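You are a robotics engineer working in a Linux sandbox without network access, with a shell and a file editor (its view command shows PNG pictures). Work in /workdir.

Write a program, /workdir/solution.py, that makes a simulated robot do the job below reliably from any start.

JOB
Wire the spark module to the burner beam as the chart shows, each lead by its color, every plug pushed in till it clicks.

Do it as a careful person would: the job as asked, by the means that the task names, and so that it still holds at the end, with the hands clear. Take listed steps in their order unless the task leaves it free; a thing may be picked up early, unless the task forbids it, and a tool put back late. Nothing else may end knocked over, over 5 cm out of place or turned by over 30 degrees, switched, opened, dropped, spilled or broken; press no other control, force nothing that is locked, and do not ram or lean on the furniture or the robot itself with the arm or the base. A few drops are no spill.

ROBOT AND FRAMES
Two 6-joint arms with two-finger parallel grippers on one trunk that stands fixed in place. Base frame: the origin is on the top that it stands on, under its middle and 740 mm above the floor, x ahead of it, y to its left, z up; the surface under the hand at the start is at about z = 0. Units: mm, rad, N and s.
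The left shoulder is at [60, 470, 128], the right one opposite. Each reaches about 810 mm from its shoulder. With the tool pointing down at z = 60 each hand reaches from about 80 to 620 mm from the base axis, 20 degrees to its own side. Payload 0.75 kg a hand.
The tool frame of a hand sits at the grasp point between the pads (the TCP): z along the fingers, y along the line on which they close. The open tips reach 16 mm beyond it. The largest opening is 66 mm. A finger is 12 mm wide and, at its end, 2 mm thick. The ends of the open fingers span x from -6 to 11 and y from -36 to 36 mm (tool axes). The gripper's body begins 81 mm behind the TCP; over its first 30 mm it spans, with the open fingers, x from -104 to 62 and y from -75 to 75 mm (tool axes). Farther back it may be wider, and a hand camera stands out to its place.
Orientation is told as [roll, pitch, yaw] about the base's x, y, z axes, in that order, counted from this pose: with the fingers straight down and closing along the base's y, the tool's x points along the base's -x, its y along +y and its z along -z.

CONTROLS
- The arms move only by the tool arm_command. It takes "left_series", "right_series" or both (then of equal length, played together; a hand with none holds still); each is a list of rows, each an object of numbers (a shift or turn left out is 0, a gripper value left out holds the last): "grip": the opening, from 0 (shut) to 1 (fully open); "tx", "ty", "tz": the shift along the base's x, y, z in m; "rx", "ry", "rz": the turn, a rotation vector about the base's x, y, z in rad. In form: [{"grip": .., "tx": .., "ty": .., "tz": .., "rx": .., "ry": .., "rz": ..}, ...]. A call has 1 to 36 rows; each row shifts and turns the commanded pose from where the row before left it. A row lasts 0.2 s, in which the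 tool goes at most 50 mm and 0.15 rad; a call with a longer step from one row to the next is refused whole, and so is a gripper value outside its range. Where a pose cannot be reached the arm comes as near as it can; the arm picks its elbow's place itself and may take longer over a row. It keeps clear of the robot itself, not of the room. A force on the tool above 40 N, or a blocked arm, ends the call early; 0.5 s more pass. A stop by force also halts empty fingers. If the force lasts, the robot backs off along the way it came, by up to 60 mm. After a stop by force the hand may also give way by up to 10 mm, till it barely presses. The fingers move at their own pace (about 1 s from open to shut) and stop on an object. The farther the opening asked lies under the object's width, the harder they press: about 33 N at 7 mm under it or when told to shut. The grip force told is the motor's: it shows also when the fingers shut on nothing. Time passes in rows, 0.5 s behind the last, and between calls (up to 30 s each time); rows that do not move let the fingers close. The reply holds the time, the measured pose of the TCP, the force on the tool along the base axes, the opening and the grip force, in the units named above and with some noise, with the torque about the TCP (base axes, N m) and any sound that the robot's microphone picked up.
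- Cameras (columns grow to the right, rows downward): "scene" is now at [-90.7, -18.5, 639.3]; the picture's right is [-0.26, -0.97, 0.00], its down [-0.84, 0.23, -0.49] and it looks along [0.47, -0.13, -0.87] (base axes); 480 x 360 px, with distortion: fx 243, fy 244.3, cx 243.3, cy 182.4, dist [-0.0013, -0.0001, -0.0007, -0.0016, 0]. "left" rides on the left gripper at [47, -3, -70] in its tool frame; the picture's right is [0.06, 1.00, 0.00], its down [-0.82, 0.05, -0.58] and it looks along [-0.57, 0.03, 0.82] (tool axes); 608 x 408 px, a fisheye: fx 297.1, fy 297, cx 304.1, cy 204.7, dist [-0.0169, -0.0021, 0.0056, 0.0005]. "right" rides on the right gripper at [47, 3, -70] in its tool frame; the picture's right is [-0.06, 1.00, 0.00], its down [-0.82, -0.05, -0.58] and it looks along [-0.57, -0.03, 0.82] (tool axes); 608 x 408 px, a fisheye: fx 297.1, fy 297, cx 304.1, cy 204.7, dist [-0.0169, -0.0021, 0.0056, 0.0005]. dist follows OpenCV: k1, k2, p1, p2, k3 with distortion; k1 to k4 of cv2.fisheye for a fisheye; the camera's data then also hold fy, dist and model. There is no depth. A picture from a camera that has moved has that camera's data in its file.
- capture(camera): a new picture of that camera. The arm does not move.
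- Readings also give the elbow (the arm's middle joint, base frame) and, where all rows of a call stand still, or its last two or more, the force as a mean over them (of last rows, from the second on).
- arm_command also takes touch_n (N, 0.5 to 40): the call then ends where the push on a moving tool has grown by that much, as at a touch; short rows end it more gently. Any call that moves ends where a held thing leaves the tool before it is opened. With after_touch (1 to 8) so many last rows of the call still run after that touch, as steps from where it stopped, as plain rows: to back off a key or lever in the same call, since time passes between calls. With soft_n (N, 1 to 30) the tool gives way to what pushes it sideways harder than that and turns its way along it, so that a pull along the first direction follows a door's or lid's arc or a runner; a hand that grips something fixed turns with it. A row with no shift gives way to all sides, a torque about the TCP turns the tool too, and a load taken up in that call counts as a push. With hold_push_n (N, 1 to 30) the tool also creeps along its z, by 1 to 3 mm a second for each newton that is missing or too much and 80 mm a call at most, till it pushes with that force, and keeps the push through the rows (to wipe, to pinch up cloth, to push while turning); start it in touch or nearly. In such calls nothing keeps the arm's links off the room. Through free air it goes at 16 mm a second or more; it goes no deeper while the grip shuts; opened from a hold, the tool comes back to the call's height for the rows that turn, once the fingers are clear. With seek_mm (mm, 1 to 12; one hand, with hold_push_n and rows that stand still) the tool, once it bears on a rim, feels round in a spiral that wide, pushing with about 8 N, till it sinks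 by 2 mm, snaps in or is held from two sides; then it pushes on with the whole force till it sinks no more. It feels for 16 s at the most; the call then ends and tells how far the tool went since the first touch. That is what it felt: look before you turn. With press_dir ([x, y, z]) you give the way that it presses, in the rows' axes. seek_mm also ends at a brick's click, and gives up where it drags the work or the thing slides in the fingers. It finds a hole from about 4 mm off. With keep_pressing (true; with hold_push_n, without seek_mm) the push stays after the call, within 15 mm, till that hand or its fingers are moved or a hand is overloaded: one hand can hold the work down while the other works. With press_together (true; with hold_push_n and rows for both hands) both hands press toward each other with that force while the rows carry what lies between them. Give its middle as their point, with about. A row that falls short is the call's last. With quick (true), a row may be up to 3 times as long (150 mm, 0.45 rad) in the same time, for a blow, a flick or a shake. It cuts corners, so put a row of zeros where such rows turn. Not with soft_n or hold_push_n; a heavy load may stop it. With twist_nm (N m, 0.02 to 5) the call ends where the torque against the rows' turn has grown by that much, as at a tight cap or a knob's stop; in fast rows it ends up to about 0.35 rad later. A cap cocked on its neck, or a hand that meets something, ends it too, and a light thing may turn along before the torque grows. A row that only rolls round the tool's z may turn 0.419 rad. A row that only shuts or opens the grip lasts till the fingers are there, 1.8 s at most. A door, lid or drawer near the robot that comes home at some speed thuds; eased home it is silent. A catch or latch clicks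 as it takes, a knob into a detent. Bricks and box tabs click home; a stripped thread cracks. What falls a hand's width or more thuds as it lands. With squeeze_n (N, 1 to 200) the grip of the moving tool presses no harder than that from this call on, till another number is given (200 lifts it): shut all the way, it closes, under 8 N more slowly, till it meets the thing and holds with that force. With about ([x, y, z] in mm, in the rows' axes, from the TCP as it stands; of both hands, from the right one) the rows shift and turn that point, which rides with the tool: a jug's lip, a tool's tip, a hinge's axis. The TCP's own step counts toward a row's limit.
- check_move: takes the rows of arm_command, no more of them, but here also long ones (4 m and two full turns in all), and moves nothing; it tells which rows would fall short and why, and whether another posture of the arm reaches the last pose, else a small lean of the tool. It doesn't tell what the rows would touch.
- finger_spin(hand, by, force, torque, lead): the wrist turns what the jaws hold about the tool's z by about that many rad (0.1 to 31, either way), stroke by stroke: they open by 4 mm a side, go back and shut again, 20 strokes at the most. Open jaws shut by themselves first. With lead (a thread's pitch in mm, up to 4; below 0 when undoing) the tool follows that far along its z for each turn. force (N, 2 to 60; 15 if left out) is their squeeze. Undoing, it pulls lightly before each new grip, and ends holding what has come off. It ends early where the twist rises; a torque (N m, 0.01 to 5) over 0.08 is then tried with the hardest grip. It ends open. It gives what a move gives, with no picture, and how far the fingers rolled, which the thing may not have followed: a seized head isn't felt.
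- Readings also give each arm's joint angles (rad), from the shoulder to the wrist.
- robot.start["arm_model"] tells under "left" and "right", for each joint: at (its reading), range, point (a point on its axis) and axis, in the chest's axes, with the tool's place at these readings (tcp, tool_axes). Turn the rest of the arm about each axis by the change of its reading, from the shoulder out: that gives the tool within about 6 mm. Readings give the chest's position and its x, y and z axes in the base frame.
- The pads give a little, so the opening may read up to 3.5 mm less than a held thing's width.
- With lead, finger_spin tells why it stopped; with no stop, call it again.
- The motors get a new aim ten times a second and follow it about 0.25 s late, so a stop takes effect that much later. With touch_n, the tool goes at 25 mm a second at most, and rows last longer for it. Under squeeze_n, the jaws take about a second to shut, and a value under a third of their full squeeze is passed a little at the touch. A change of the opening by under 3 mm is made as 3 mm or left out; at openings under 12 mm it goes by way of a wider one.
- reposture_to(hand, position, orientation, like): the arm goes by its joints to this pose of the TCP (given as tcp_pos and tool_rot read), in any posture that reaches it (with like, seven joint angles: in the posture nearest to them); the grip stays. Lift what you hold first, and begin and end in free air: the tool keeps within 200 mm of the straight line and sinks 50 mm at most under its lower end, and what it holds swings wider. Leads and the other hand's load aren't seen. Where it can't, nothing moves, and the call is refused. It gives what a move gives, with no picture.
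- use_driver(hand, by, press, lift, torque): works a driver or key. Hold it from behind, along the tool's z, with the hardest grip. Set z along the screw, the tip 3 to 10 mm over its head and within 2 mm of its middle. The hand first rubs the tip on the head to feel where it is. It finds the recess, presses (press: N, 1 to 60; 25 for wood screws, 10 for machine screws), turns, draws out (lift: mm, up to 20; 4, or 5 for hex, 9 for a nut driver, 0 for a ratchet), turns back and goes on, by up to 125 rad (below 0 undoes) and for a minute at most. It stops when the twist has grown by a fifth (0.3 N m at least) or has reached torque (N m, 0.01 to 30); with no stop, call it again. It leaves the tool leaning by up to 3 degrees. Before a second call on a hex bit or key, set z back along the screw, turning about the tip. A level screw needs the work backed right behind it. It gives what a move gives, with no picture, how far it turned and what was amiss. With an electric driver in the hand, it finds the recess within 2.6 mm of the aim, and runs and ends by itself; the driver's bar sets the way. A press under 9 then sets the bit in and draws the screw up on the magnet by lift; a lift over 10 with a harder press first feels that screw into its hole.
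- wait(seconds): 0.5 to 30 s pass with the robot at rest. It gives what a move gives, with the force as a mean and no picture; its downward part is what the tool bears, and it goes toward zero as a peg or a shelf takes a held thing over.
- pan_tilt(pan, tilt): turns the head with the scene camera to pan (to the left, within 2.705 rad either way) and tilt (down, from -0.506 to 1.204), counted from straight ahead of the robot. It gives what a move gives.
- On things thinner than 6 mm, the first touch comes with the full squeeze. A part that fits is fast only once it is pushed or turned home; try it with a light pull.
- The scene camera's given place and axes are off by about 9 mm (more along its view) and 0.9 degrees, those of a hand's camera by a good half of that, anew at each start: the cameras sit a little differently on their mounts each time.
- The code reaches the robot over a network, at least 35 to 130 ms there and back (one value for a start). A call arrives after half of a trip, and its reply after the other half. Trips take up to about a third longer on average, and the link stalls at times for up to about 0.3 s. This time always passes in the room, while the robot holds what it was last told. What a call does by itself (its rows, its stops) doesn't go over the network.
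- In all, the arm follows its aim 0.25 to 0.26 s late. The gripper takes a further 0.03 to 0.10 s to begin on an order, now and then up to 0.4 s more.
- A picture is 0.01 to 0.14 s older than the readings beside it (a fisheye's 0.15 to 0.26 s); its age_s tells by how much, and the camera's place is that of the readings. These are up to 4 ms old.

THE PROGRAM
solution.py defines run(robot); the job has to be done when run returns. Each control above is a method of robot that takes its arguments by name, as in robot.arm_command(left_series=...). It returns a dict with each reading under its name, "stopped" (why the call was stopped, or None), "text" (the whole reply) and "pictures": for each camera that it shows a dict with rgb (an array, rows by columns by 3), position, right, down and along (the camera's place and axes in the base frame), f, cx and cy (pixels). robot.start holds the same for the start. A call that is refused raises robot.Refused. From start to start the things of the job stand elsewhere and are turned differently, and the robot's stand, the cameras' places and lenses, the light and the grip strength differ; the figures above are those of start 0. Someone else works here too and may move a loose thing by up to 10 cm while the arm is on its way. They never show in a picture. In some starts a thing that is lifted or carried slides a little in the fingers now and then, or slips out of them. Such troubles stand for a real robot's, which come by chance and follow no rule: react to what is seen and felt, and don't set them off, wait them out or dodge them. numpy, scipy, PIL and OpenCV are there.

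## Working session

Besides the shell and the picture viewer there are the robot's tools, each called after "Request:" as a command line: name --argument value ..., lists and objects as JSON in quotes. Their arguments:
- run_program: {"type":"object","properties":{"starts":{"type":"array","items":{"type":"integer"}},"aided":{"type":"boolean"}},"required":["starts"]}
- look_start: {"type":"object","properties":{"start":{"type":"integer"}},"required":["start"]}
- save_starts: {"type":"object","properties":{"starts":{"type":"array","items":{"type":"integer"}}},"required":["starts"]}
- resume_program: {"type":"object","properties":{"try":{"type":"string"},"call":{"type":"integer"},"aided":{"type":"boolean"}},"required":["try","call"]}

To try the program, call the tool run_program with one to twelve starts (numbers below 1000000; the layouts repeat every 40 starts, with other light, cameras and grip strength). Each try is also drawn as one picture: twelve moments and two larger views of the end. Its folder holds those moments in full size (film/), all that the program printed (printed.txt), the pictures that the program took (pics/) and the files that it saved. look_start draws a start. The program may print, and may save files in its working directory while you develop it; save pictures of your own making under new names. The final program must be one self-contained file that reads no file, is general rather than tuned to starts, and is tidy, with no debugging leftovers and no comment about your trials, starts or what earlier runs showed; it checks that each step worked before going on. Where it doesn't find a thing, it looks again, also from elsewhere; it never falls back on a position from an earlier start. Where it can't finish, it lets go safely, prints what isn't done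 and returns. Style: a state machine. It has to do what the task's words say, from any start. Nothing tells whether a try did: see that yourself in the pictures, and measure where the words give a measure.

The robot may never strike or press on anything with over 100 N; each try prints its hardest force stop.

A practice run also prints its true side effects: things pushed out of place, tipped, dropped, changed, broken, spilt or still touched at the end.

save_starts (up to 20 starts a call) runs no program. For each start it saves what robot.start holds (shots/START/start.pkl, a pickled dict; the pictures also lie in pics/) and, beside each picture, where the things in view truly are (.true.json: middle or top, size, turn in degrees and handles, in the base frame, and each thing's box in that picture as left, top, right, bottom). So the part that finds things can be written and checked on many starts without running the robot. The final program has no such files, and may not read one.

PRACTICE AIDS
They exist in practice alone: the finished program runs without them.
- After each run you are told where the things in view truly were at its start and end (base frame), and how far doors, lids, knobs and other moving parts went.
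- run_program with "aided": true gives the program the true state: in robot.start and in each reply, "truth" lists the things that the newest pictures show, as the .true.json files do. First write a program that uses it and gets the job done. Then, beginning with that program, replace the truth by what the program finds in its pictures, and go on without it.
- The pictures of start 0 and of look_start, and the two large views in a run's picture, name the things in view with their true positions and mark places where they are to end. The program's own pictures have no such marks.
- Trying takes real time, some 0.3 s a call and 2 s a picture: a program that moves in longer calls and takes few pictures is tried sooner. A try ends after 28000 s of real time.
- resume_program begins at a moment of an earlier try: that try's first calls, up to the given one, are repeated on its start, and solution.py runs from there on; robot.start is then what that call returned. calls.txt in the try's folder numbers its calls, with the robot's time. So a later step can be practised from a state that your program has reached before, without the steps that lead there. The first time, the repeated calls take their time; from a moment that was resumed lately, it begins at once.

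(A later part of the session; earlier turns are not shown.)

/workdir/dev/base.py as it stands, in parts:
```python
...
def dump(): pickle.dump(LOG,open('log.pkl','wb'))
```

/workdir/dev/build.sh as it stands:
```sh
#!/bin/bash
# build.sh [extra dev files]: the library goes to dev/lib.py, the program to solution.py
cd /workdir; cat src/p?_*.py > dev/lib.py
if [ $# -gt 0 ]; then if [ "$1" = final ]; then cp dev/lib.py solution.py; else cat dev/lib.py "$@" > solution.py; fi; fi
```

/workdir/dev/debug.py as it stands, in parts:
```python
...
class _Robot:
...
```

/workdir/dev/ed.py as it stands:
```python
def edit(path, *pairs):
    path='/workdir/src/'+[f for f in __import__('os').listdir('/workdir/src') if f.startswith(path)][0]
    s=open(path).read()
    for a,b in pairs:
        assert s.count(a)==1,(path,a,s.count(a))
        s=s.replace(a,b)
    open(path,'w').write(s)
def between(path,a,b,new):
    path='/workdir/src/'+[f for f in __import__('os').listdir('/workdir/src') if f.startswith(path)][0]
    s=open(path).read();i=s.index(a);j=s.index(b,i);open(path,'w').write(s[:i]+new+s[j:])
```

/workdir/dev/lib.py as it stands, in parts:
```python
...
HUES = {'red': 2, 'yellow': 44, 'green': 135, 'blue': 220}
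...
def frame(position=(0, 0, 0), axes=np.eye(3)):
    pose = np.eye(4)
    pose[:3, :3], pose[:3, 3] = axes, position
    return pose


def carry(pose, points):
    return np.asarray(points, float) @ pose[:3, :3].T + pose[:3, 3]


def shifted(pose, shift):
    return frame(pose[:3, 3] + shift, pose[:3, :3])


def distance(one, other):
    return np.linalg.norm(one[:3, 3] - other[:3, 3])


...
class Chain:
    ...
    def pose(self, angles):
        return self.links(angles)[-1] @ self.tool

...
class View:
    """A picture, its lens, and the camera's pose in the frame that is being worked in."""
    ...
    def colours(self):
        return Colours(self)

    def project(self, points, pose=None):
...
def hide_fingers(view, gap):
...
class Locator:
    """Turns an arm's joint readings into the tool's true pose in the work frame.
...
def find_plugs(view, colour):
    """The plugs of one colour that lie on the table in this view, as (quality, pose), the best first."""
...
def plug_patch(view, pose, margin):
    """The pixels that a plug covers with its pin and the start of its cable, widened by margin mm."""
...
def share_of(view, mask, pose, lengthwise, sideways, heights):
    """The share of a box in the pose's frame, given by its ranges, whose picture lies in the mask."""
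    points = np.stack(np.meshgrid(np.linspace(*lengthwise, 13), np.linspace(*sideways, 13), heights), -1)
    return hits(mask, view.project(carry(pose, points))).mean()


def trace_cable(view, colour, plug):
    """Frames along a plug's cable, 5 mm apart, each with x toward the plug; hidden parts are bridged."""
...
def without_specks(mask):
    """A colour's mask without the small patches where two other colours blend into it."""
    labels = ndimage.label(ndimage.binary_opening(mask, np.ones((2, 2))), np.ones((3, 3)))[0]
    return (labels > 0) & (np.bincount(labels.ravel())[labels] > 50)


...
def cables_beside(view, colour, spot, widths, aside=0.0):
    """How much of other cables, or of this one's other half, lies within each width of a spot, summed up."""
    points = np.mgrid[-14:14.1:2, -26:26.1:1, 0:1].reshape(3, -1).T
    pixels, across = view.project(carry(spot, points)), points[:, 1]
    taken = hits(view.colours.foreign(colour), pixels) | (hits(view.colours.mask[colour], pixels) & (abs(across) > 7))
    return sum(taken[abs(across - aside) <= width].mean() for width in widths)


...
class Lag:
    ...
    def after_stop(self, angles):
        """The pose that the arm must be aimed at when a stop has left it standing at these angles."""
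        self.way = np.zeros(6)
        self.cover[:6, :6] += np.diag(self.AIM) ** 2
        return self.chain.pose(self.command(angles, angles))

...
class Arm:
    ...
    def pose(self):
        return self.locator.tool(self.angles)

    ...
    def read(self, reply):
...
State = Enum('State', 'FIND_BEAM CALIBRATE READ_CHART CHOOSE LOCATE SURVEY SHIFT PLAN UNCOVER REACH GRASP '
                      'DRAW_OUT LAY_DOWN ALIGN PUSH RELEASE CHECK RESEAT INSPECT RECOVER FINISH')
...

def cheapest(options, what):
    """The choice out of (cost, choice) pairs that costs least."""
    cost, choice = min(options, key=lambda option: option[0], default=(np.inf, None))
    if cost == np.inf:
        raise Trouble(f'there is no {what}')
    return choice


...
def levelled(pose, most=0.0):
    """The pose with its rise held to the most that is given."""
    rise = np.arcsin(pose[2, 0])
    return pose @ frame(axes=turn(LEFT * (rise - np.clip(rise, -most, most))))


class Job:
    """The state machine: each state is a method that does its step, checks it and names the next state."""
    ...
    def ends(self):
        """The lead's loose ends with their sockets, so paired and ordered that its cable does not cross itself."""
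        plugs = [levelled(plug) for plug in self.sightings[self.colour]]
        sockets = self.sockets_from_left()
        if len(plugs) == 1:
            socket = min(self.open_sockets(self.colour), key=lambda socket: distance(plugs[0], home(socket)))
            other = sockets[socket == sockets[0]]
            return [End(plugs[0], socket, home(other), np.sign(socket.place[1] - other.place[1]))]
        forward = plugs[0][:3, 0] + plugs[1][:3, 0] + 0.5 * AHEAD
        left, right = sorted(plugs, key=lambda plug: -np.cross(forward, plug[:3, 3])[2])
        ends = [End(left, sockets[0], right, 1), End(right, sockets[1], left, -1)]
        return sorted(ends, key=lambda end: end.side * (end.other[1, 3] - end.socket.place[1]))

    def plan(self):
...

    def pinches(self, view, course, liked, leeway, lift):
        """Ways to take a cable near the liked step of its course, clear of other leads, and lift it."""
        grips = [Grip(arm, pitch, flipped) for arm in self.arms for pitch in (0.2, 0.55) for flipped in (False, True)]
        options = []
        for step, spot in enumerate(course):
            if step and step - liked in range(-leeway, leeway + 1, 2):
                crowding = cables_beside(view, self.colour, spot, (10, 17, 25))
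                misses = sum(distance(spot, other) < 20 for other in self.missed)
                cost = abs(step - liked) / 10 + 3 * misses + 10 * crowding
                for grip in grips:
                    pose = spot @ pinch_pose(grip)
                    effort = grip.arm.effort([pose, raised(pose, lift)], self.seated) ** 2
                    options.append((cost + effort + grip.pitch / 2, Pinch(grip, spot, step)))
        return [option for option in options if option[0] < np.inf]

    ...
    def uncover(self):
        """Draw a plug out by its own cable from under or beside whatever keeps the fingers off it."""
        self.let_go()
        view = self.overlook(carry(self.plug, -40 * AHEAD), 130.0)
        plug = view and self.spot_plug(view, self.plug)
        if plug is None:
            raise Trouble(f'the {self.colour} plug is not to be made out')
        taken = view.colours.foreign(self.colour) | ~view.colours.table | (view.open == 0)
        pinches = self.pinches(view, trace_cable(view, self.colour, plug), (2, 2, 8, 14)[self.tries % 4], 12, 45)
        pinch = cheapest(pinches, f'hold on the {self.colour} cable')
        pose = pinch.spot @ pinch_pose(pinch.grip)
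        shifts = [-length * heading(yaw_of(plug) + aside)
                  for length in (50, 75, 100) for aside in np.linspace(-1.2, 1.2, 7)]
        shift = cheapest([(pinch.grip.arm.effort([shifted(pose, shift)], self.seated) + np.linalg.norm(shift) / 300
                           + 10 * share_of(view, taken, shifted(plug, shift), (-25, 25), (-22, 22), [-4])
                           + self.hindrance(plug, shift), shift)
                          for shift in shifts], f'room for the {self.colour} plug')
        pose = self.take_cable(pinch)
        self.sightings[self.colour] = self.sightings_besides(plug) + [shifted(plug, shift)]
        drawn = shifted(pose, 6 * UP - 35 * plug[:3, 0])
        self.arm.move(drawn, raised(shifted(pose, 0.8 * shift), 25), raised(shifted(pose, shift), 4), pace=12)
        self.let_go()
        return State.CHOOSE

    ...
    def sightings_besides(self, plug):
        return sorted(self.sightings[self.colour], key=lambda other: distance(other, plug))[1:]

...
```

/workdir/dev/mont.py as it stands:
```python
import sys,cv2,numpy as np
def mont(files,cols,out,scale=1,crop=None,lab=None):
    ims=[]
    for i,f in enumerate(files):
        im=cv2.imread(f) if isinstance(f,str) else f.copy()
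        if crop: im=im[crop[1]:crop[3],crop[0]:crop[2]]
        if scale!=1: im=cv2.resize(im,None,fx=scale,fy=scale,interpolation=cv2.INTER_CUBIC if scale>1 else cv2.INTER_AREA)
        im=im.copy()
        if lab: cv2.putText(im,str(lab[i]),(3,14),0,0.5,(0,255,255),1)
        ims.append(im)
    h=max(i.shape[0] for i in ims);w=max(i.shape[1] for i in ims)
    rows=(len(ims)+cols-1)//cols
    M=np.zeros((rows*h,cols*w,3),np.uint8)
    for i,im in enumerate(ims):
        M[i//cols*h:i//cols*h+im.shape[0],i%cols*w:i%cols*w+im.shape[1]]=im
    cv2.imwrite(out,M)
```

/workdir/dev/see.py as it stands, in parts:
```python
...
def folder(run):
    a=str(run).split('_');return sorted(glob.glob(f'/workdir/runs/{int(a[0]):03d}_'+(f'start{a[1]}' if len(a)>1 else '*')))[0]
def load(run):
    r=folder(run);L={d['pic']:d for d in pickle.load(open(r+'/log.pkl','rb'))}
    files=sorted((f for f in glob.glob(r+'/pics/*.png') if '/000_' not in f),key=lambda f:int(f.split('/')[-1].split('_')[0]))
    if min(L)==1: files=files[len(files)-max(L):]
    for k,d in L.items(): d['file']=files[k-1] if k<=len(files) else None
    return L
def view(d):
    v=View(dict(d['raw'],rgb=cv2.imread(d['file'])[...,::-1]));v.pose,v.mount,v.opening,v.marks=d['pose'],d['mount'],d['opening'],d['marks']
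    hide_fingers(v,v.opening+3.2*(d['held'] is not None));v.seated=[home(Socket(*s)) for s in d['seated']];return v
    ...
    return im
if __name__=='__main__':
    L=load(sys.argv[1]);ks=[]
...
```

```bash
cd /workdir/dev; nproc; cat > gb.py <<'E'
from see import *
import os
from multiprocessing import Pool
def feat(v,c,plug,opening):
    patch=plug_patch(v,plug,0.6)
    out=[]
    for name,mask in (('hue',np.any([v.colours.mask[h] for h in HUES if h!=c],0)),('white',v.colours.mask['white']),('own',v.colours.mask[c])):
        m=mask&~patch&(v.open>0)
        out.append(max(share_of(v,m,plug,(-8,12),(7*s,11*s),[-4.5,-2.5]) for s in (1,-1)))
    return out
def job(r):
    run=os.path.basename(r).replace('start','')
    try: L=load(run)
    except Exception as e: return []
    ks=sorted(L);res=[]
    for k,n in zip(ks,ks[1:]):
        d=L[k]
        if d['state']=='reach' and L[n]['state'] not in('reach','uncover') and d['fits'] and d['fits'][-1][2] is not None and (d['pose']@inv(d['mount']))[2,3]<16:
            v=view(d);plug=levelled(d['fits'][-1][2],0.25)
            res.append((run,k,n,d['colour'],L[n]['state'],feat(v,d['colour'],plug,d['opening'])))
    return res
if __name__=='__main__':
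    rs=[r for r in sorted(glob.glob('/workdir/runs/02[2-8]_*')) if os.path.exists(r+'/log.pkl')]
    with Pool(4) as p: R=sum(p.map(job,rs),[])
    pickle.dump(R,open('gb.pkl','wb'));print(len(R))
    F=np.array([r[5] for r in R])
    for t in (.05,.1,.2,.3,.4,.5): print(t,(F>t).sum(0))
E
time python gb.py
```

```text
2
5
0.05 [0 1 0]
0.1 [0 0 0]
0.2 [0 0 0]
0.3 [0 0 0]
0.4 [0 0 0]
0.5 [0 0 0]
real	0m3.565s
user	0m3.626s
sys	0m1.717s
```

```bash
cd /workdir/dev; ls ../runs/028_start33 ../runs/026_start761; python - <<'E'
from see import *
L=load('28_33')
for k in sorted(L)[18:34]:
    d=L[k];print(k,d['state'],len(d['fits']),(d['pose']@inv(d['mount']))[:3,3],d['opening'])
E
```

```text
../runs/026_start761:
calls.txt
film
film.png
log.pkl
moves.pkl
pics
printed.txt
snaps.pkl
solution.py
trace.txt

../runs/028_start33:
calls.txt
film
film.png
log.pkl
moves.pkl
pics
printed.txt
snaps.pkl
solution.py
trace.txt
23 reach 1 [-63.1 136.2  36. ] 27.0
24 reach 1 [-63.1 136.2  18.6] 27.1
25 align 1 [-37.4 246.4  49.7] 11.5
26 align 1 [-10.3 244.2  44. ] 11.5
27 align 1 [ -0.7 244.3  43.9] 11.5
28 check 1 [ -4.  245.4  96. ] 66.0
29 locate 1 [-98.1 109.4 170.4] 66.0
30 reach 1 [-68.8  55.7  70.7] 44.0
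31 reach 1 [-69.3  53.5  34.1] 27.0
32 reach 1 [-68.   53.1  19. ] 27.0
33 align 1 [-65.3  32.4  52.5] 11.7
34 align 1 [-40.5  34.5  43.5] 11.7
35 align 1 [-30.5  34.6  43. ] 11.7
36 push 1 [-16.3  34.1  44.2] 11.7
37 check 1 [-38.5  32.8  95.9] 66.0
38 locate 2 [-175.7  -20.   171.4] 66.0
```

```bash
cd /workdir/dev; sed -i 's/\[2,3\]<16/[2,3]<24/; s/Pool(4)/Pool(2)/' gb.py; time OMP_NUM_THREADS=1 python gb.py
cat > gb2.py <<'E'
from see import *
R=pickle.load(open('gb.pkl','rb'))
R=sorted(R,key=lambda r:-max(r[5][:2]))[int(sys.argv[1]):int(sys.argv[2])]
ims=[];lab=[]
for run,k,n,c,st,f in R:
    L=load(run)
    for j in (k,n):
        ims.append(cv2.imread(L[j]['file'])[:220,150:460]);lab.append(f'{run} {j} '+(' '.join('%.2f'%x for x in f) if j==k else st))
mont(ims,6,'../v/a.png',lab=lab)
E
python gb2.py 0 18
```

```text
689
0.05 [13  1  1]
0.1 [10  0  1]
0.2 [8 0 0]
0.3 [6 0 0]
0.4 [6 0 0]
0.5 [5 0 0]
real	1m29.526s
user	2m37.849s
sys	0m8.309s
```

View /workdir/v/a.png

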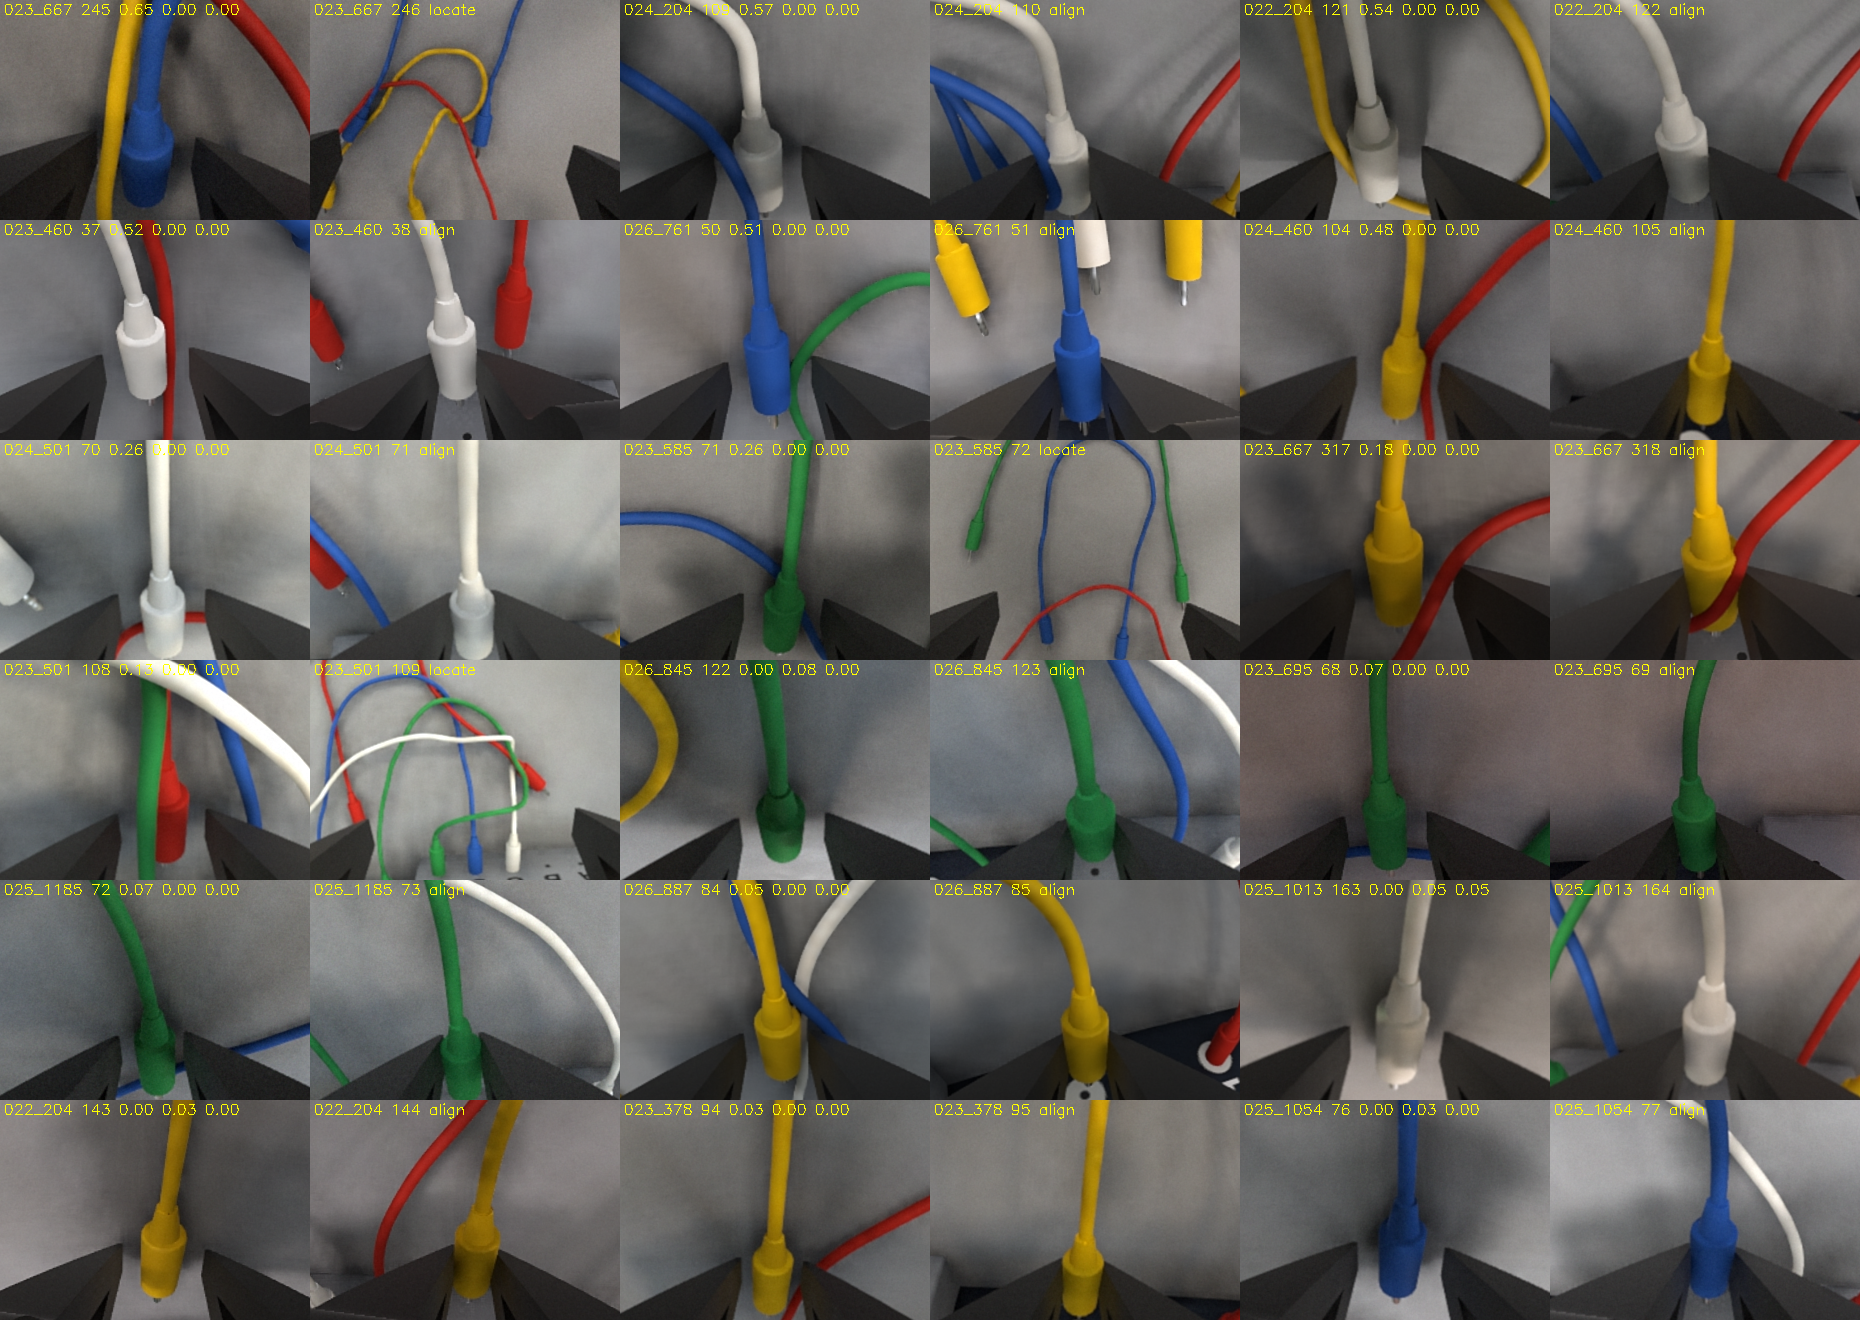

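```bash
cd /workdir/dev; cat > uv.py <<'E'
from see import *
import json
def uview(run,k,origin,opening):
    r=folder(run);fs=sorted(glob.glob(r+'/pics/*.png'),key=lambda f:int(f.split('/')[-1].split('_')[0]))
    f=fs[k];j=json.load(open(f[:-4]+'.json'));v=View(dict(j,rgb=cv2.imread(f)[...,::-1]))
    sign=1 if 'left' in f else -1
    axes=np.array([[0.06*sign,-0.8167,-0.574],[0.9982,0.049*sign,0.0343*sign],[0,-0.575,0.818]])
    v.mount=frame([47,-3*sign,-70],Rotation.from_matrix(axes).as_matrix());v.pose=shifted(v.pose,-np.array(origin,float));v.opening=opening
    hide_fingers(v,opening);return v
if __name__=='__main__':
    ims=[]
    for k,o in ((96,44),(97,27),(98,27),(101,44),(102,27),(103,27)):
        v=uview('29_650573',k,(490,50,-10),o);im=v.rgb[...,::-1].astype(np.uint8).copy();a=im.copy()
        a[v.colours.mask['white']]=(255,0,255);ims+=[im[:220,150:460],a[:220,150:460]]
    mont(ims,6,'../v/a.png')
E
python uv.py
```

```text
(no output)
```

View /workdir/v/a.png

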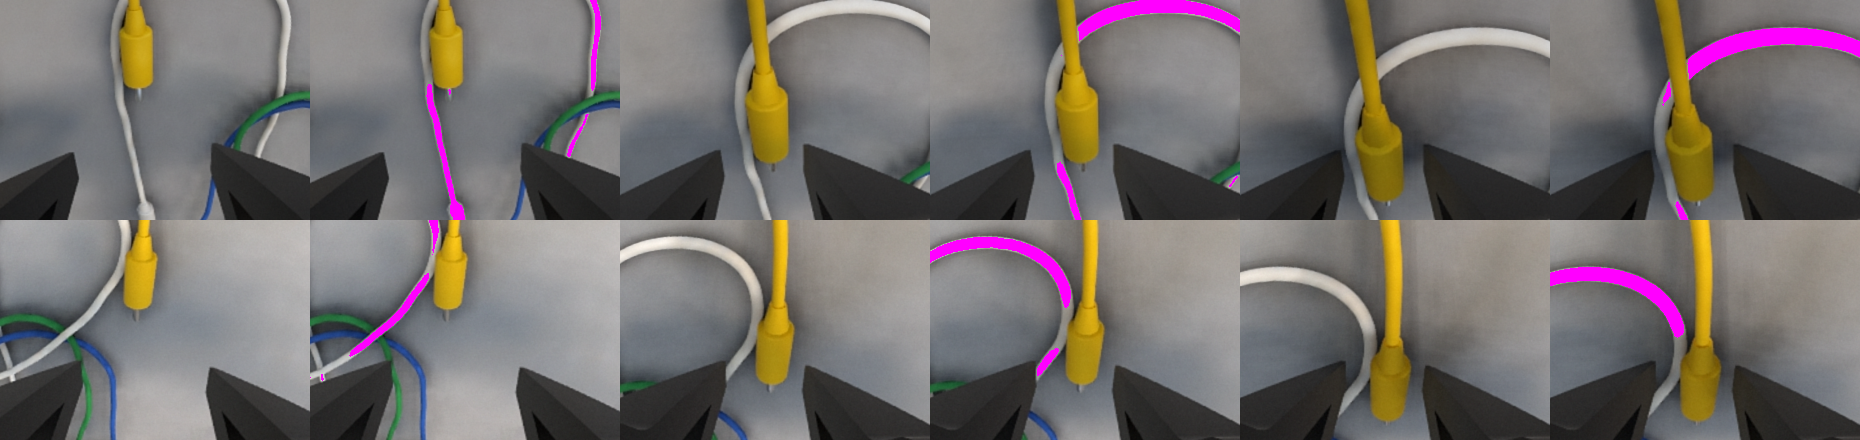

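```bash
cd /workdir/dev; grep -n "colours.any\|\.any\b[^(]" lib.py; cp -r ../src src_029; cat > gc.py <<'E'
from uv import *
import os
from multiprocessing import Pool
def ridges(v,t=1.15,k=17):
    pale=v.colours.field['white']
    return pale>t*cv2.morphologyEx(pale,cv2.MORPH_OPEN,cv2.getStructuringElement(cv2.MORPH_ELLIPSE,(k,k)))
def beside(v,plug,mask):
    clutter=mask&~plug_patch(v,plug,1.5);plug=levelled(plug,.25)
    return min(max(share_of(v,clutter,plug,(a-6,a+8),(7*s,(o/2+4)*s),[-4,2]) for s in (1,-1)) for a in (2.5,-1.5,-5.5) for o in (27,21))
def feats(v,plug):
    return [beside(v,plug,v.colours.any)]+[beside(v,plug,v.colours.any|(ridges(v,t)&v.colours.table)) for t in (1.1,1.15,1.2)]
def job(r):
    run=os.path.basename(r).replace('start','');L=load(run);ks=sorted(L);res=[]
    for p,k in zip(ks,ks[1:]):
        d=L[k]
        if d['state']=='reach' and L[p]['state']!='reach' and d['fits']:
            f=[x[2] for x in d['fits'] if x[2] is not None]
            if not f: continue
            n=L.get(k+1);ref=n['fits'][0][1] if n and n['state']=='reach' and n['fits'] else f[0]
            plug=min(f,key=lambda T:distance(T,ref));v=view(d)
            res.append((run,k,d['colour'],feats(v,plug),plug))
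    return res
if __name__=='__main__':
    for k in (96,101):
        v=uview('29_650573',k,(490,50,-10),44);f=find_plugs(v,'yellow')
        for q,T in f: print(k,q,T[:3,3],np.round(feats(v,T),2).tolist())
    rs=[r for r in sorted(glob.glob('/workdir/runs/02[2-8]_*')) if os.path.exists(r+'/log.pkl')]
    with Pool(2) as p: R=sum(p.map(job,rs),[])
    pickle.dump(R,open('gc.pkl','wb'));print(len(R))
    F=np.array([r[3] for r in R])
    for t in (.03,.05,.1,.16,.22): print(t,(F>t).sum(0))
E
time OMP_NUM_THREADS=1 python gc.py 2>&1 | tail; mv gc.py gcc_.py
```

```text
624:        self.any = np.any(list(self.mask.values()), 0) & self.table
1657:        clutter = view.colours.any & ~plug_patch(view, self.plug, 1.5)
96 1.2 [-223.1 -290.9   10.7] [0.0, 0.0, 0.0, 0.0]
96 1.05 [-223.3 -204.2   15.5] [0.0, 0.22, 0.2, 0.19]
101 1.1 [-218.7  -74.5   14.2] [0.08, 0.27, 0.26, 0.26]
754
0.03 [57 78 72 68]
0.05 [55 74 68 65]
0.1 [49 67 63 60]
0.16 [34 61 53 49]
0.22 [28 49 43 38]
real	2m0.200s
user	3m32.287s
sys	0m13.244s
```

```bash
cd /workdir/dev; cat > gc2.py <<'E'
from gcc_ import *
R=pickle.load(open('gc.pkl','rb'))
R=[r for r in R if r[3][0]<=.1<r[3][2]]
ims=[];lab=[]
for run,k,c,f,plug in R:
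    d=load(run)[k];v=view(d);im=v.rgb[...,::-1].astype(np.uint8).copy();a=im.copy();a[(ridges(v)&v.colours.table|v.colours.any)&~plug_patch(v,plug,1.5)]=(255,0,255)
    x,y=np.int32(v.project(plug[:3,3]));x=np.clip(x,75,530);y=np.clip(y,60,340)
    for i in (im,a): ims.append(cv2.resize(i[y-60:y+60,x-75:x+75],None,fx=2,fy=2,interpolation=cv2.INTER_CUBIC))
    lab+=[f'{run} {k} {c}',' '.join('%.2f'%x for x in f)]
mont(ims,6,'../v/a.png',lab=lab)
E
python gc2.py
```

```text
(no output)
```

View /workdir/v/a.png

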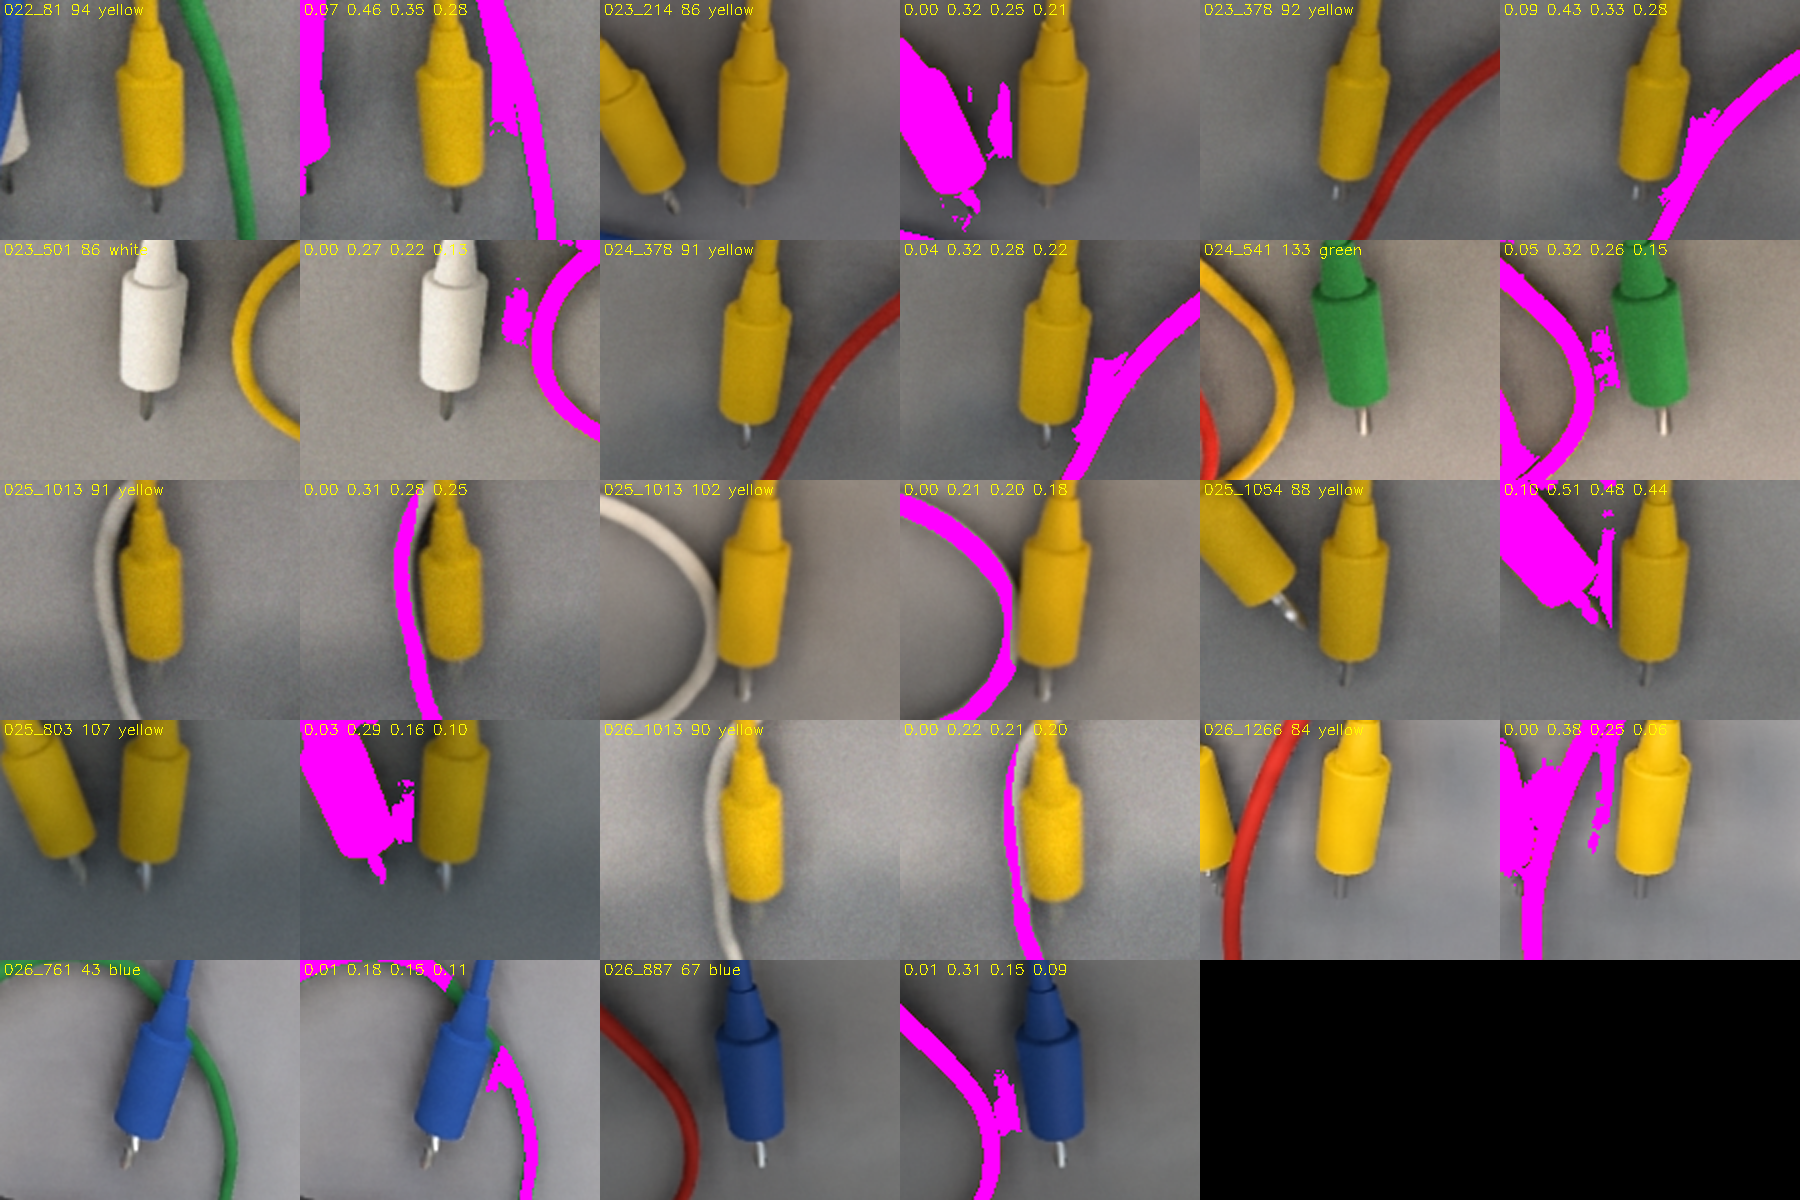

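```bash
cd /workdir/dev; python - <<'E'
from ed import *
import os;print(os.listdir('../src'))
E
grep -ln "class Colours" ../src/*; grep -ln "def uncover" ../src/*
python - <<'E'
from ed import *
edit('p3',("""        self.any = np.any(list(self.mask.values()), 0) & self.table

""","""
    def clutter(self):
        \"\"\"All leads in a close view, with the shaded parts of the white one, which show only as ridges.\"\"\"
        pale, disk = self.field['white'], cv2.getStructuringElement(cv2.MORPH_ELLIPSE, (17, 17))
        ridges = pale > 1.15 * cv2.morphologyEx(pale, cv2.MORPH_OPEN, disk)
        white = ndimage.binary_propagation(without_specks(self.mask['white']), mask=ridges & self.in_shade['white'])
        return np.any([white, *self.mask.values()], 0) & self.table

"""))
edit('p5',("view.colours.any &","view.colours.clutter() &"))
E
./build.sh dev/debug.py
cat > gd.py <<'E'
from uv import *
import os
from gcc_ import beside
from multiprocessing import Pool
def f(r):
    run,k,c,f,plug=r;v=view(load(run)[k]);return beside(v,plug,v.colours.clutter())
if __name__=='__main__':
    for k in (96,101):
        v=uview('29_650573',k,(490,50,-10),44)
        for q,T in find_plugs(v,'yellow'): print(k,round(beside(v,T,v.colours.clutter()),2))
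    R=[r for r in pickle.load(open('gc.pkl','rb')) if r[3][1]>r[3][0]+.02]
    with Pool(2) as p: B=p.map(f,R)
    for r,b in zip(R,B):
        if b>r[3][0]+.02: print(r[:3],round(r[3][0],2),round(b,2))
E
OMP_NUM_THREADS=1 python gd.py
```

```text
['p3_leads.py', 'p4_arm.py', 'p2_marks.py', 'p1_geometry.py', 'p0_head.py', 'p5_job.py']
../src/p3_leads.py
../src/p5_job.py
96 0.0
96 0.2
101 0.26
('022_327', 93, 'yellow') 0.15 0.18
('025_1013', 91, 'yellow') 0.0 0.28
('025_1013', 96, 'yellow') 0.12 0.25
('025_1013', 102, 'yellow') 0.0 0.2
('025_1137', 47, 'blue') 0.02 0.04
('025_930', 46, 'red') 0.13 0.17
('026_1013', 90, 'yellow') 0.0 0.21
('026_887', 82, 'yellow') 0.11 0.33
```

Request:
save_starts --starts '[650573]'

```text
shots/650573: start.pkl, pics/000_scene.true.json, pics/000_right.true.json, pics/000_left.true.json
```

```bash
cd /workdir/dev; python - <<'E'
from ed import *
edit('p5',("""    def pinches(self, view, course, liked, leeway, lift):
        \"\"\"Ways to take a cable near the liked step of its course, clear of other leads, and lift it.\"\"\"
""","""    def pinches(self, view, course, liked, leeway, lift, other_half=()):
        \"\"\"Ways to take a cable near the liked step of its course, clear of other cables, and lift it.\"\"\"
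"""),("""                cost = abs(step - liked) / 10 + 3 * misses + 10 * crowding
""","""                room = min((distance(spot, other) for other in other_half), default=np.inf)
                cost = abs(step - liked) / 10 + 3 * misses + 10 * crowding + max(10 - room, 0)
"""),("""        pinches = self.pinches(view, trace_cable(view, self.colour, plug), (2, 2, 8, 14)[self.tries % 4], 12, 45)
        pinch = cheapest(pinches, f'hold on the {self.colour} cable')
""","""        other_half = [spot for other in self.sightings_besides(plug) for spot in trace_cable(view, self.colour, other)]
        course, liked = trace_cable(view, self.colour, plug), (2, 2, 8, 14)[self.tries % 4]
        pinch = cheapest(self.pinches(view, course, liked, 12, 45, other_half[:30]), f'hold on the {self.colour} cable')
"""))
E
./build.sh dev/debug.py
cat > ge.py <<'E'
from uv import *
ims=[];lab=[]
for k in (127,134,139,144,161):
    v=uview('29_650573',k,(490,50,-6),66);P=[T for q,T in find_plugs(v,'white')][:2]
    for i,plug in enumerate(P):
        course=trace_cable(v,'white',plug);oh=[s for o in P[:i]+P[i+1:] for s in trace_cable(v,'white',o)][:30]
        cr=[10*cables_beside(v,'white',s,(10,17,25)) for s in course[:20]];room=[min([distance(s,o) for o in oh] or [99]) for s in course[:20]]
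        print(k,i,plug[:3,3],'\n  crowd',np.array(cr),'\n  room ',np.array(room))
        im=cv2.resize(v.rgb[...,::-1].astype(np.uint8),None,fx=2,fy=2,interpolation=cv2.INTER_CUBIC)
        for c,col in ((course,(255,0,255)),(oh,(255,255,0))):
            for s in c: cv2.circle(im,tuple(np.int32(v.project(s[:3,3])*2+.5)),1,col,-1)
        if i==0: ims.append(im[:480,440:800]);lab.append(k)
mont(ims,5,'../v/a.png',lab=lab)
E
python ge.py
```

```text
127 0 [-187.3  -17.5   19.7] 
  crowd [2.2 2.5 2.4 2.  1.8 1.3 1.1 0.6 0.4 0.9 1.2 1.5 1.6 1.8 1.6 1.1 0.8 0.4 0.2 0.1] 
  room  [16.1 15.6 15.1 14.2 12.9 11.4 10.1  8.9  7.8  7.2  7.7  8.8 10.5 12.2 14.1 16.1 18.5 20.9 23.4 25.9]
127 1 [-156.2  -17.5   11.9] 
  crowd [7.3 5.9 5.  4.2 3.6 3.2 2.9 2.6 2.1 1.5 1.1 0.4 0.1 0.2 0.9 1.4 1.6 1.8 2.  1.6] 
  room  [30.  26.  22.2 19.1 16.9 16.1 15.6 15.1 14.2 12.9 11.4 10.1  8.9  7.8  7.2  7.7  8.8 10.5 12.2 13.9]
134 0 [-261.3    7.3    7.4] 
  crowd [1.9 2.1 2.1 1.8 1.3 1.1 0.8 0.3 0.3 0.8 1.  1.2 1.3 1.5 1.1 0.7 0.4 0.3 0.1 0.1] 
  room  [12.3 12.  11.2 10.4  9.1  7.4  5.5  3.7  2.   2.4  5.1  7.8 10.3 12.5 14.8 17.3 20.  22.6 25.2 27.9]
134 1 [-234.3   12.3    8.1] 
  crowd [5.2 4.9 4.2 3.3 2.6 2.3 2.2 2.  1.6 1.2 0.8 0.3 0.  0.5 0.9 1.1 1.4 1.4 1.4 1.1] 
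  room  [24.9 20.6 16.7 13.8 12.3 12.  11.2 10.4  9.1  7.4  5.5  3.7  2.   2.4  4.7  7.   9.3 11.6 13.8 16.1]
139 0 [-302.6   37.5    6.4] 
  crowd [1.3 0.9 0.5 0.4 0.1 0.  0.  0.4 0.8 1.  1.3 1.4 1.5 1.1 0.9 0.7 0.3 0.2 0.1 0. ] 
  room  [ 7.8  7.2  6.1  4.8  3.5  2.7  2.   3.2  4.9  7.   9.3 11.4 13.3 15.2 17.1 19.2 21.6 24.3 26.9 29.3]
139 1 [-276.1   39.3    4.9] 
  crowd [5.8 5.1 4.4 3.3 2.3 1.4 0.9 0.5 0.1 0.  0.  0.  0.7 0.7 1.1 1.2 1.4 1.3 1.  0.8] 
  room  [24.7 20.1 15.6 11.5  8.4  7.8  6.9  5.8  4.6  3.5  2.7  2.   3.2  5.3  7.7  9.9 11.9 13.8 15.8 17.7]
144 0 [-343.    72.1    6.3] 
  crowd [4.6 5.4 5.2 4.7 3.6 2.6 1.9 1.2 0.4 0.1 0.  0.3 0.7 0.7 1.1 0.9 1.2 0.9 0.7 0.5] 
  room  [37.1 32.2 27.2 22.4 17.6 13.   8.6  5.2  3.8  2.8  2.3  3.2  5.2  7.   9.2 11.4 13.5 15.3 17.5 19.6]
144 1 [-381.5   77.4    4. ] 
  crowd [0.6 0.1 0.  0.1 0.5 0.7 0.9 1.  1.1 1.1 0.7 0.5 0.3 0.2 0.2 0.1 0.  0. ] 
  room  [ 5.2  3.8  2.8  2.3  3.2  5.2  7.5  9.9 12.  14.1 16.3 18.4 20.5 22.6 24.4 26.2 28.3 30.4]
161 0 [-133.    -6.5   17.6] 
  crowd [3.4 3.1 2.2 1.4 1.  1.  0.9 1.1 1.2 1.3 1.4 1.1 0.9 0.7 0.4 0.3 0.2 0.1 0. ] 
  room  [12.1 10.9 10.   9.4  9.2  9.   8.9  8.8  8.8  8.7  8.7  8.7  8.9  8.9  8.6  8.1  7.7  7.3  6.7]
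161 1 [-96.2   2.3  11.7] 
  crowd [5.5 5.8 5.5 5.1 4.3 3.6 3.1 2.5 2.2 1.3 1.  0.7 0.8 1.  1.1 1.4 1.5 1.5 1.1 0.8] 
  room  [36.3 31.7 27.3 23.  18.9 15.4 13.  12.  10.9 10.   9.4  9.2  9.   8.9  8.8  8.8  8.7  8.7  8.7  8.9]
```

View /workdir/v/a.png

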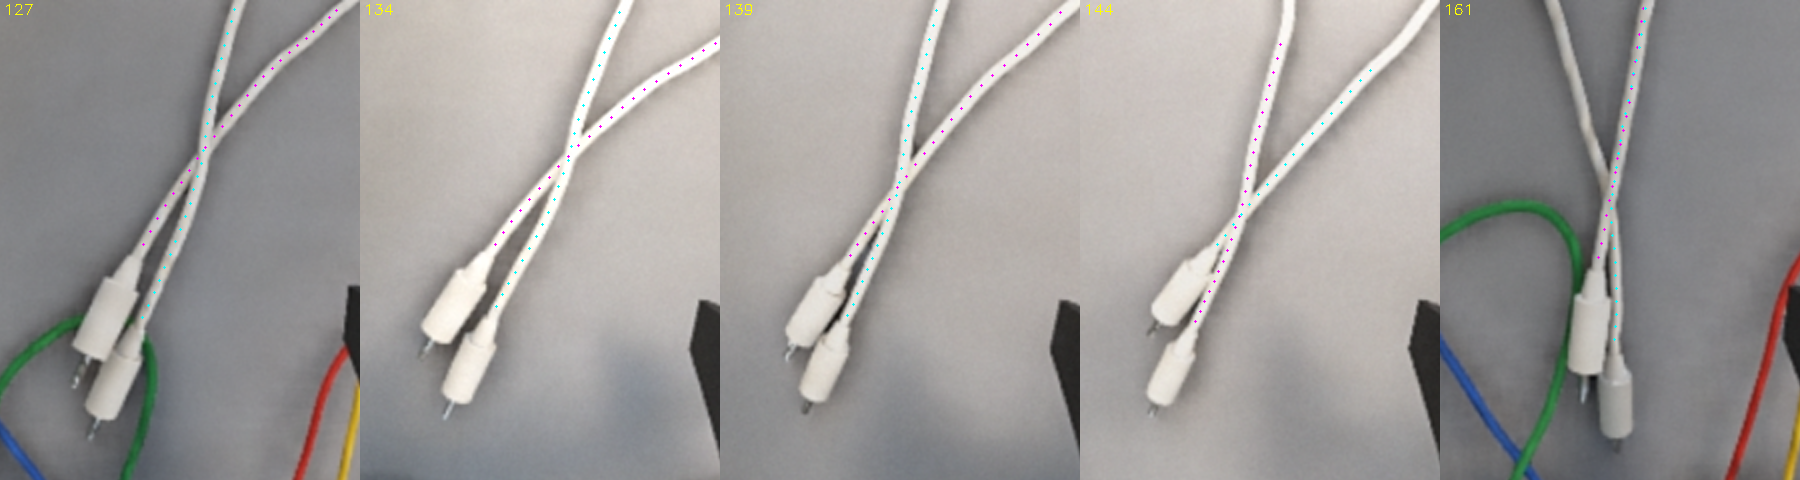

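```bash
cd /workdir/dev; python - <<'E'
from ed import *
edit('p5',("""        return sorted(ends, key=lambda end: end.side * (end.other[1, 3] - end.socket.place[1]))
""","""        return sorted(ends, key=lambda end: (hemmed_in(end), end.side * (end.other[1, 3] - end.socket.place[1])))
"""),("""def cheapest(options, what):""","""def hemmed_in(end):
    \"\"\"Whether a plug lies right beside the cable of its lead's other end.\"\"\"
    along, across = carry(inv(end.other), end.plug[:3, 3])[:2]
    return -70 < along < -15 and abs(across) < 22


def cheapest(options, what):"""))
E
cat > res2.py <<'E'


def run(robot):
    st = _pk.load(open('/workdir/shots/650573/start.pkl', 'rb'))
    r = _Robot(robot); r.start = dict(st)
    job = _G['job'] = Job(r)
    for a in job.arms:
        a.read(robot.start); a.aim = a.chain.pose(a.angles); a.locator = Locator(a.chain, np.array([490.0, 50, 0]))
    for a in job.arms:
        a.aim = a.lag.after_stop(a.angles)
    rc = Job.read_chart
    def read_chart(j):
        s = rc(j)
        j.seated = {k for c, p in j.chart.items() for k in p if c != 'white'}; j.clicked = set(j.seated)
        return s
    Job.read_chart = read_chart
    Job.inspect = lambda j: State.FINISH
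    try: job.run()
    except Exception: _tb.print_exc()
    finally:
        _pk.dump(_LOG, open('log.pkl', 'wb'))
        print('calls', _G['n'], 'sim', _G['sim'], {getattr(k, 'name', k): v for k, v in job.attempts.items() if isinstance(k, State)})
E
./build.sh dev/debug.py dev/res2.py; awk 'length>120' lib.py; sed -n 376,384p ../runs/029_start650573/calls.txt; sed -n '/^class Lag/,/^class Arm/p' lib.py
```

```text
376 710.7 s arm_command
377 711.9 s arm_command
378 713.4 s arm_command
379 715.0 s arm_command
380 718.0 s arm_command
381 718.1 s capture
382 720.7 s arm_command
383 720.7 s capture
384 725.2 s arm_command
class Lag:
    """Learns how far an arm's joints stay behind their commands.

    Its state holds, for each joint, the friction, the sag under the arm's weight and a rest that fades as
    the arm moves on. The first six rows of its covariance tell how well the commanded pose is known.
    """

    FRICTION = np.array([2.8, 15.5, 8, 2.8, 4, 2.6]) * 1e-3
    SAG = np.array([0, 46, 16, 20, 30, 0]) * 1e-6
    SCATTER = np.array([1.2, 1.5, 2, 2.5, 2.5, 2.5]) * 1e-3
    AIM, REST = np.array([6, 6, 6, 0.015, 0.015, 0.015]), np.full(6, 3.5e-3)

    def __init__(self, chain):
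        self.chain = chain
        self.way = np.zeros(6)
        self.state = np.r_[self.FRICTION, self.SAG, np.zeros(6)]
        self.first = np.diag(np.r_[self.AIM, 5e-4 + 0.15 * self.FRICTION, 2e-7 + 0.25 * self.SAG, self.REST]) ** 2
        self.cover = self.first.copy()

    def slopes(self, angles):
        return np.hstack([np.diag(self.way), np.diag(self.chain.jacobian(angles)[1][2]), np.eye(6)])

    def command(self, before, angles):
        """What to command so that the joints, coming from before, come to rest at these angles."""
        self.way = np.where(np.abs(angles - before) > 0.0005, np.sign(angles - before), self.way)
        return angles + self.slopes(angles) @ self.state

    def after_stop(self, angles):
        """The pose that the arm must be aimed at when a stop has left it standing at these angles."""
        self.way = np.zeros(6)
        self.cover[:6, :6] += np.diag(self.AIM) ** 2
        return self.chain.pose(self.command(angles, angles))

    def learn(self, command, start, end):
        """Take in how a move has ended; returns the pose that it must truly have been aimed at.

        An end far from the expected one counts for little, since the hand may have touched something.
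        """
        keep = np.r_[np.ones(18), np.full(6, np.exp(-np.linalg.norm(end - start) - 0.03))]
        self.state *= keep[6:]
        self.cover = self.cover * np.outer(keep, keep) + (1.002 - keep ** 2) * self.first
        pose, jacobian = self.chain.jacobian(end)
        surprise = command - end - self.slopes(end) @ self.state
        telling = (np.abs(end - start) > 0.002) | (surprise * self.way > 0)
        slopes = np.hstack([inv(jacobian) @ block_diag(np.eye(3), pose[:3, :3]), self.slopes(end)])[telling]
        trust = inv(slopes @ self.cover @ slopes.T + np.diag(self.SCATTER[telling] ** 2))
        oddness = max(surprise[telling] @ trust @ surprise[telling] / 20, 1)
        gain = self.cover @ slopes.T @ trust / oddness ** 2
        change = gain @ np.clip(surprise[telling], -0.03, 0.03)
        self.state += change[6:]
        self.cover -= gain @ slopes @ self.cover
        self.cover = (self.cover + self.cover.T) / 2 + 0.03 * min(oddness - 1, 3) * self.first
        return shifted(self.chain.pose(command), -change[:3]) @ frame(axes=turn(-change[3:6]))


class Arm:
```

Request:
resume_program --try "029_start650573" --call 380 --aided true

```text
start 650573: the program ran to its end; ended at 897 s after 117 calls; force stops 1, the hardest at 40 N; side effects: none; picture: runs/031_start650573/film.png
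truly, at the start (base frame, mm): red lead middle [311.0, 64.0, 3.0]; red plug middle [439.0, 90.0, 7.0], turned -112.0 degrees; red plug middle [408.0, 16.0, 7.0], turned -112.0 degrees; yellow lead middle [185.0, -192.0, 3.0]; yellow plug middle [304.0, -161.0, 7.0], turned -94.0 degrees; yellow plug middle [298.0, -241.0, 7.0], turned -95.0 degrees; blue lead middle [212.0, 141.0, 4.0]; blue plug middle [318.0, 204.0, 7.0], turned -79.0 degrees; blue plug middle [335.0, 124.0, 7.0], turned -79.0 degrees; white lead middle [315.0, -131.0, 3.0]; white plug middle [432.0, -91.0, 7.0], turned -90.0 degrees; white plug middle [432.0, -171.0, 7.0], turned -90.0 degrees; green lead middle [295.0, 161.0, 3.0]; green plug middle [365.0, 262.0, 7.0], turned -52.0 degrees; green plug middle [413.0, 198.0, 7.0], turned -52.0 degrees
truly, at the end (base frame, mm): red lead middle [389.0, 186.0, 16.0]; red plug middle [509.0, 295.0, 32.0], turned -90.0 degrees; red plug middle [477.0, 84.0, 32.0], turned -90.0 degrees; yellow lead middle [379.0, 176.0, 18.0]; yellow plug middle [508.0, 215.0, 32.0], turned -90.0 degrees; yellow plug middle [477.0, 118.0, 32.0], turned -90.0 degrees; blue lead middle [382.0, -67.0, 14.0]; blue plug middle [477.0, 16.0, 32.0], turned -90.0 degrees; blue plug middle [509.0, -135.0, 32.0], turned -90.0 degrees; white lead middle [425.0, -83.0, 28.0]; white plug middle [477.0, 50.0, 32.0], turned 90.0 degrees; white plug middle [509.0, -205.0, 32.0], turned 90.0 degrees; green lead middle [387.0, -9.0, 17.0]; green plug middle [477.0, -18.0, 32.0], turned -91.0 degrees; green plug middle [509.0, -70.0, 32.0], turned -91.0 degrees
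All leads are plugged in as the chart shows.
calls 117 sim 896.6 {'FIND_BEAM': 1, 'CALIBRATE': 1, 'READ_CHART': 1, 'CHOOSE': 4, 'LOCATE': 3, 'SURVEY': 1, 'PLAN': 3, 'REACH': 3, 'GRASP': 3, 'DRAW_OUT': 3, 'ALIGN': 2, 'PUSH': 2, 'RELEASE': 2, 'CHECK': 2, 'LAY_DOWN': 1, 'INSPECT': 1, 'FINISH': 1}
```

```bash
cd /workdir/dev; grep -n -B6 -A3 STOPPED ../runs/031_start650573/trace.txt | cut -c1-200; grep -c HEARD ../runs/031_start650573/trace.txt; ./build.sh dev/debug.py
```

```text
2
```

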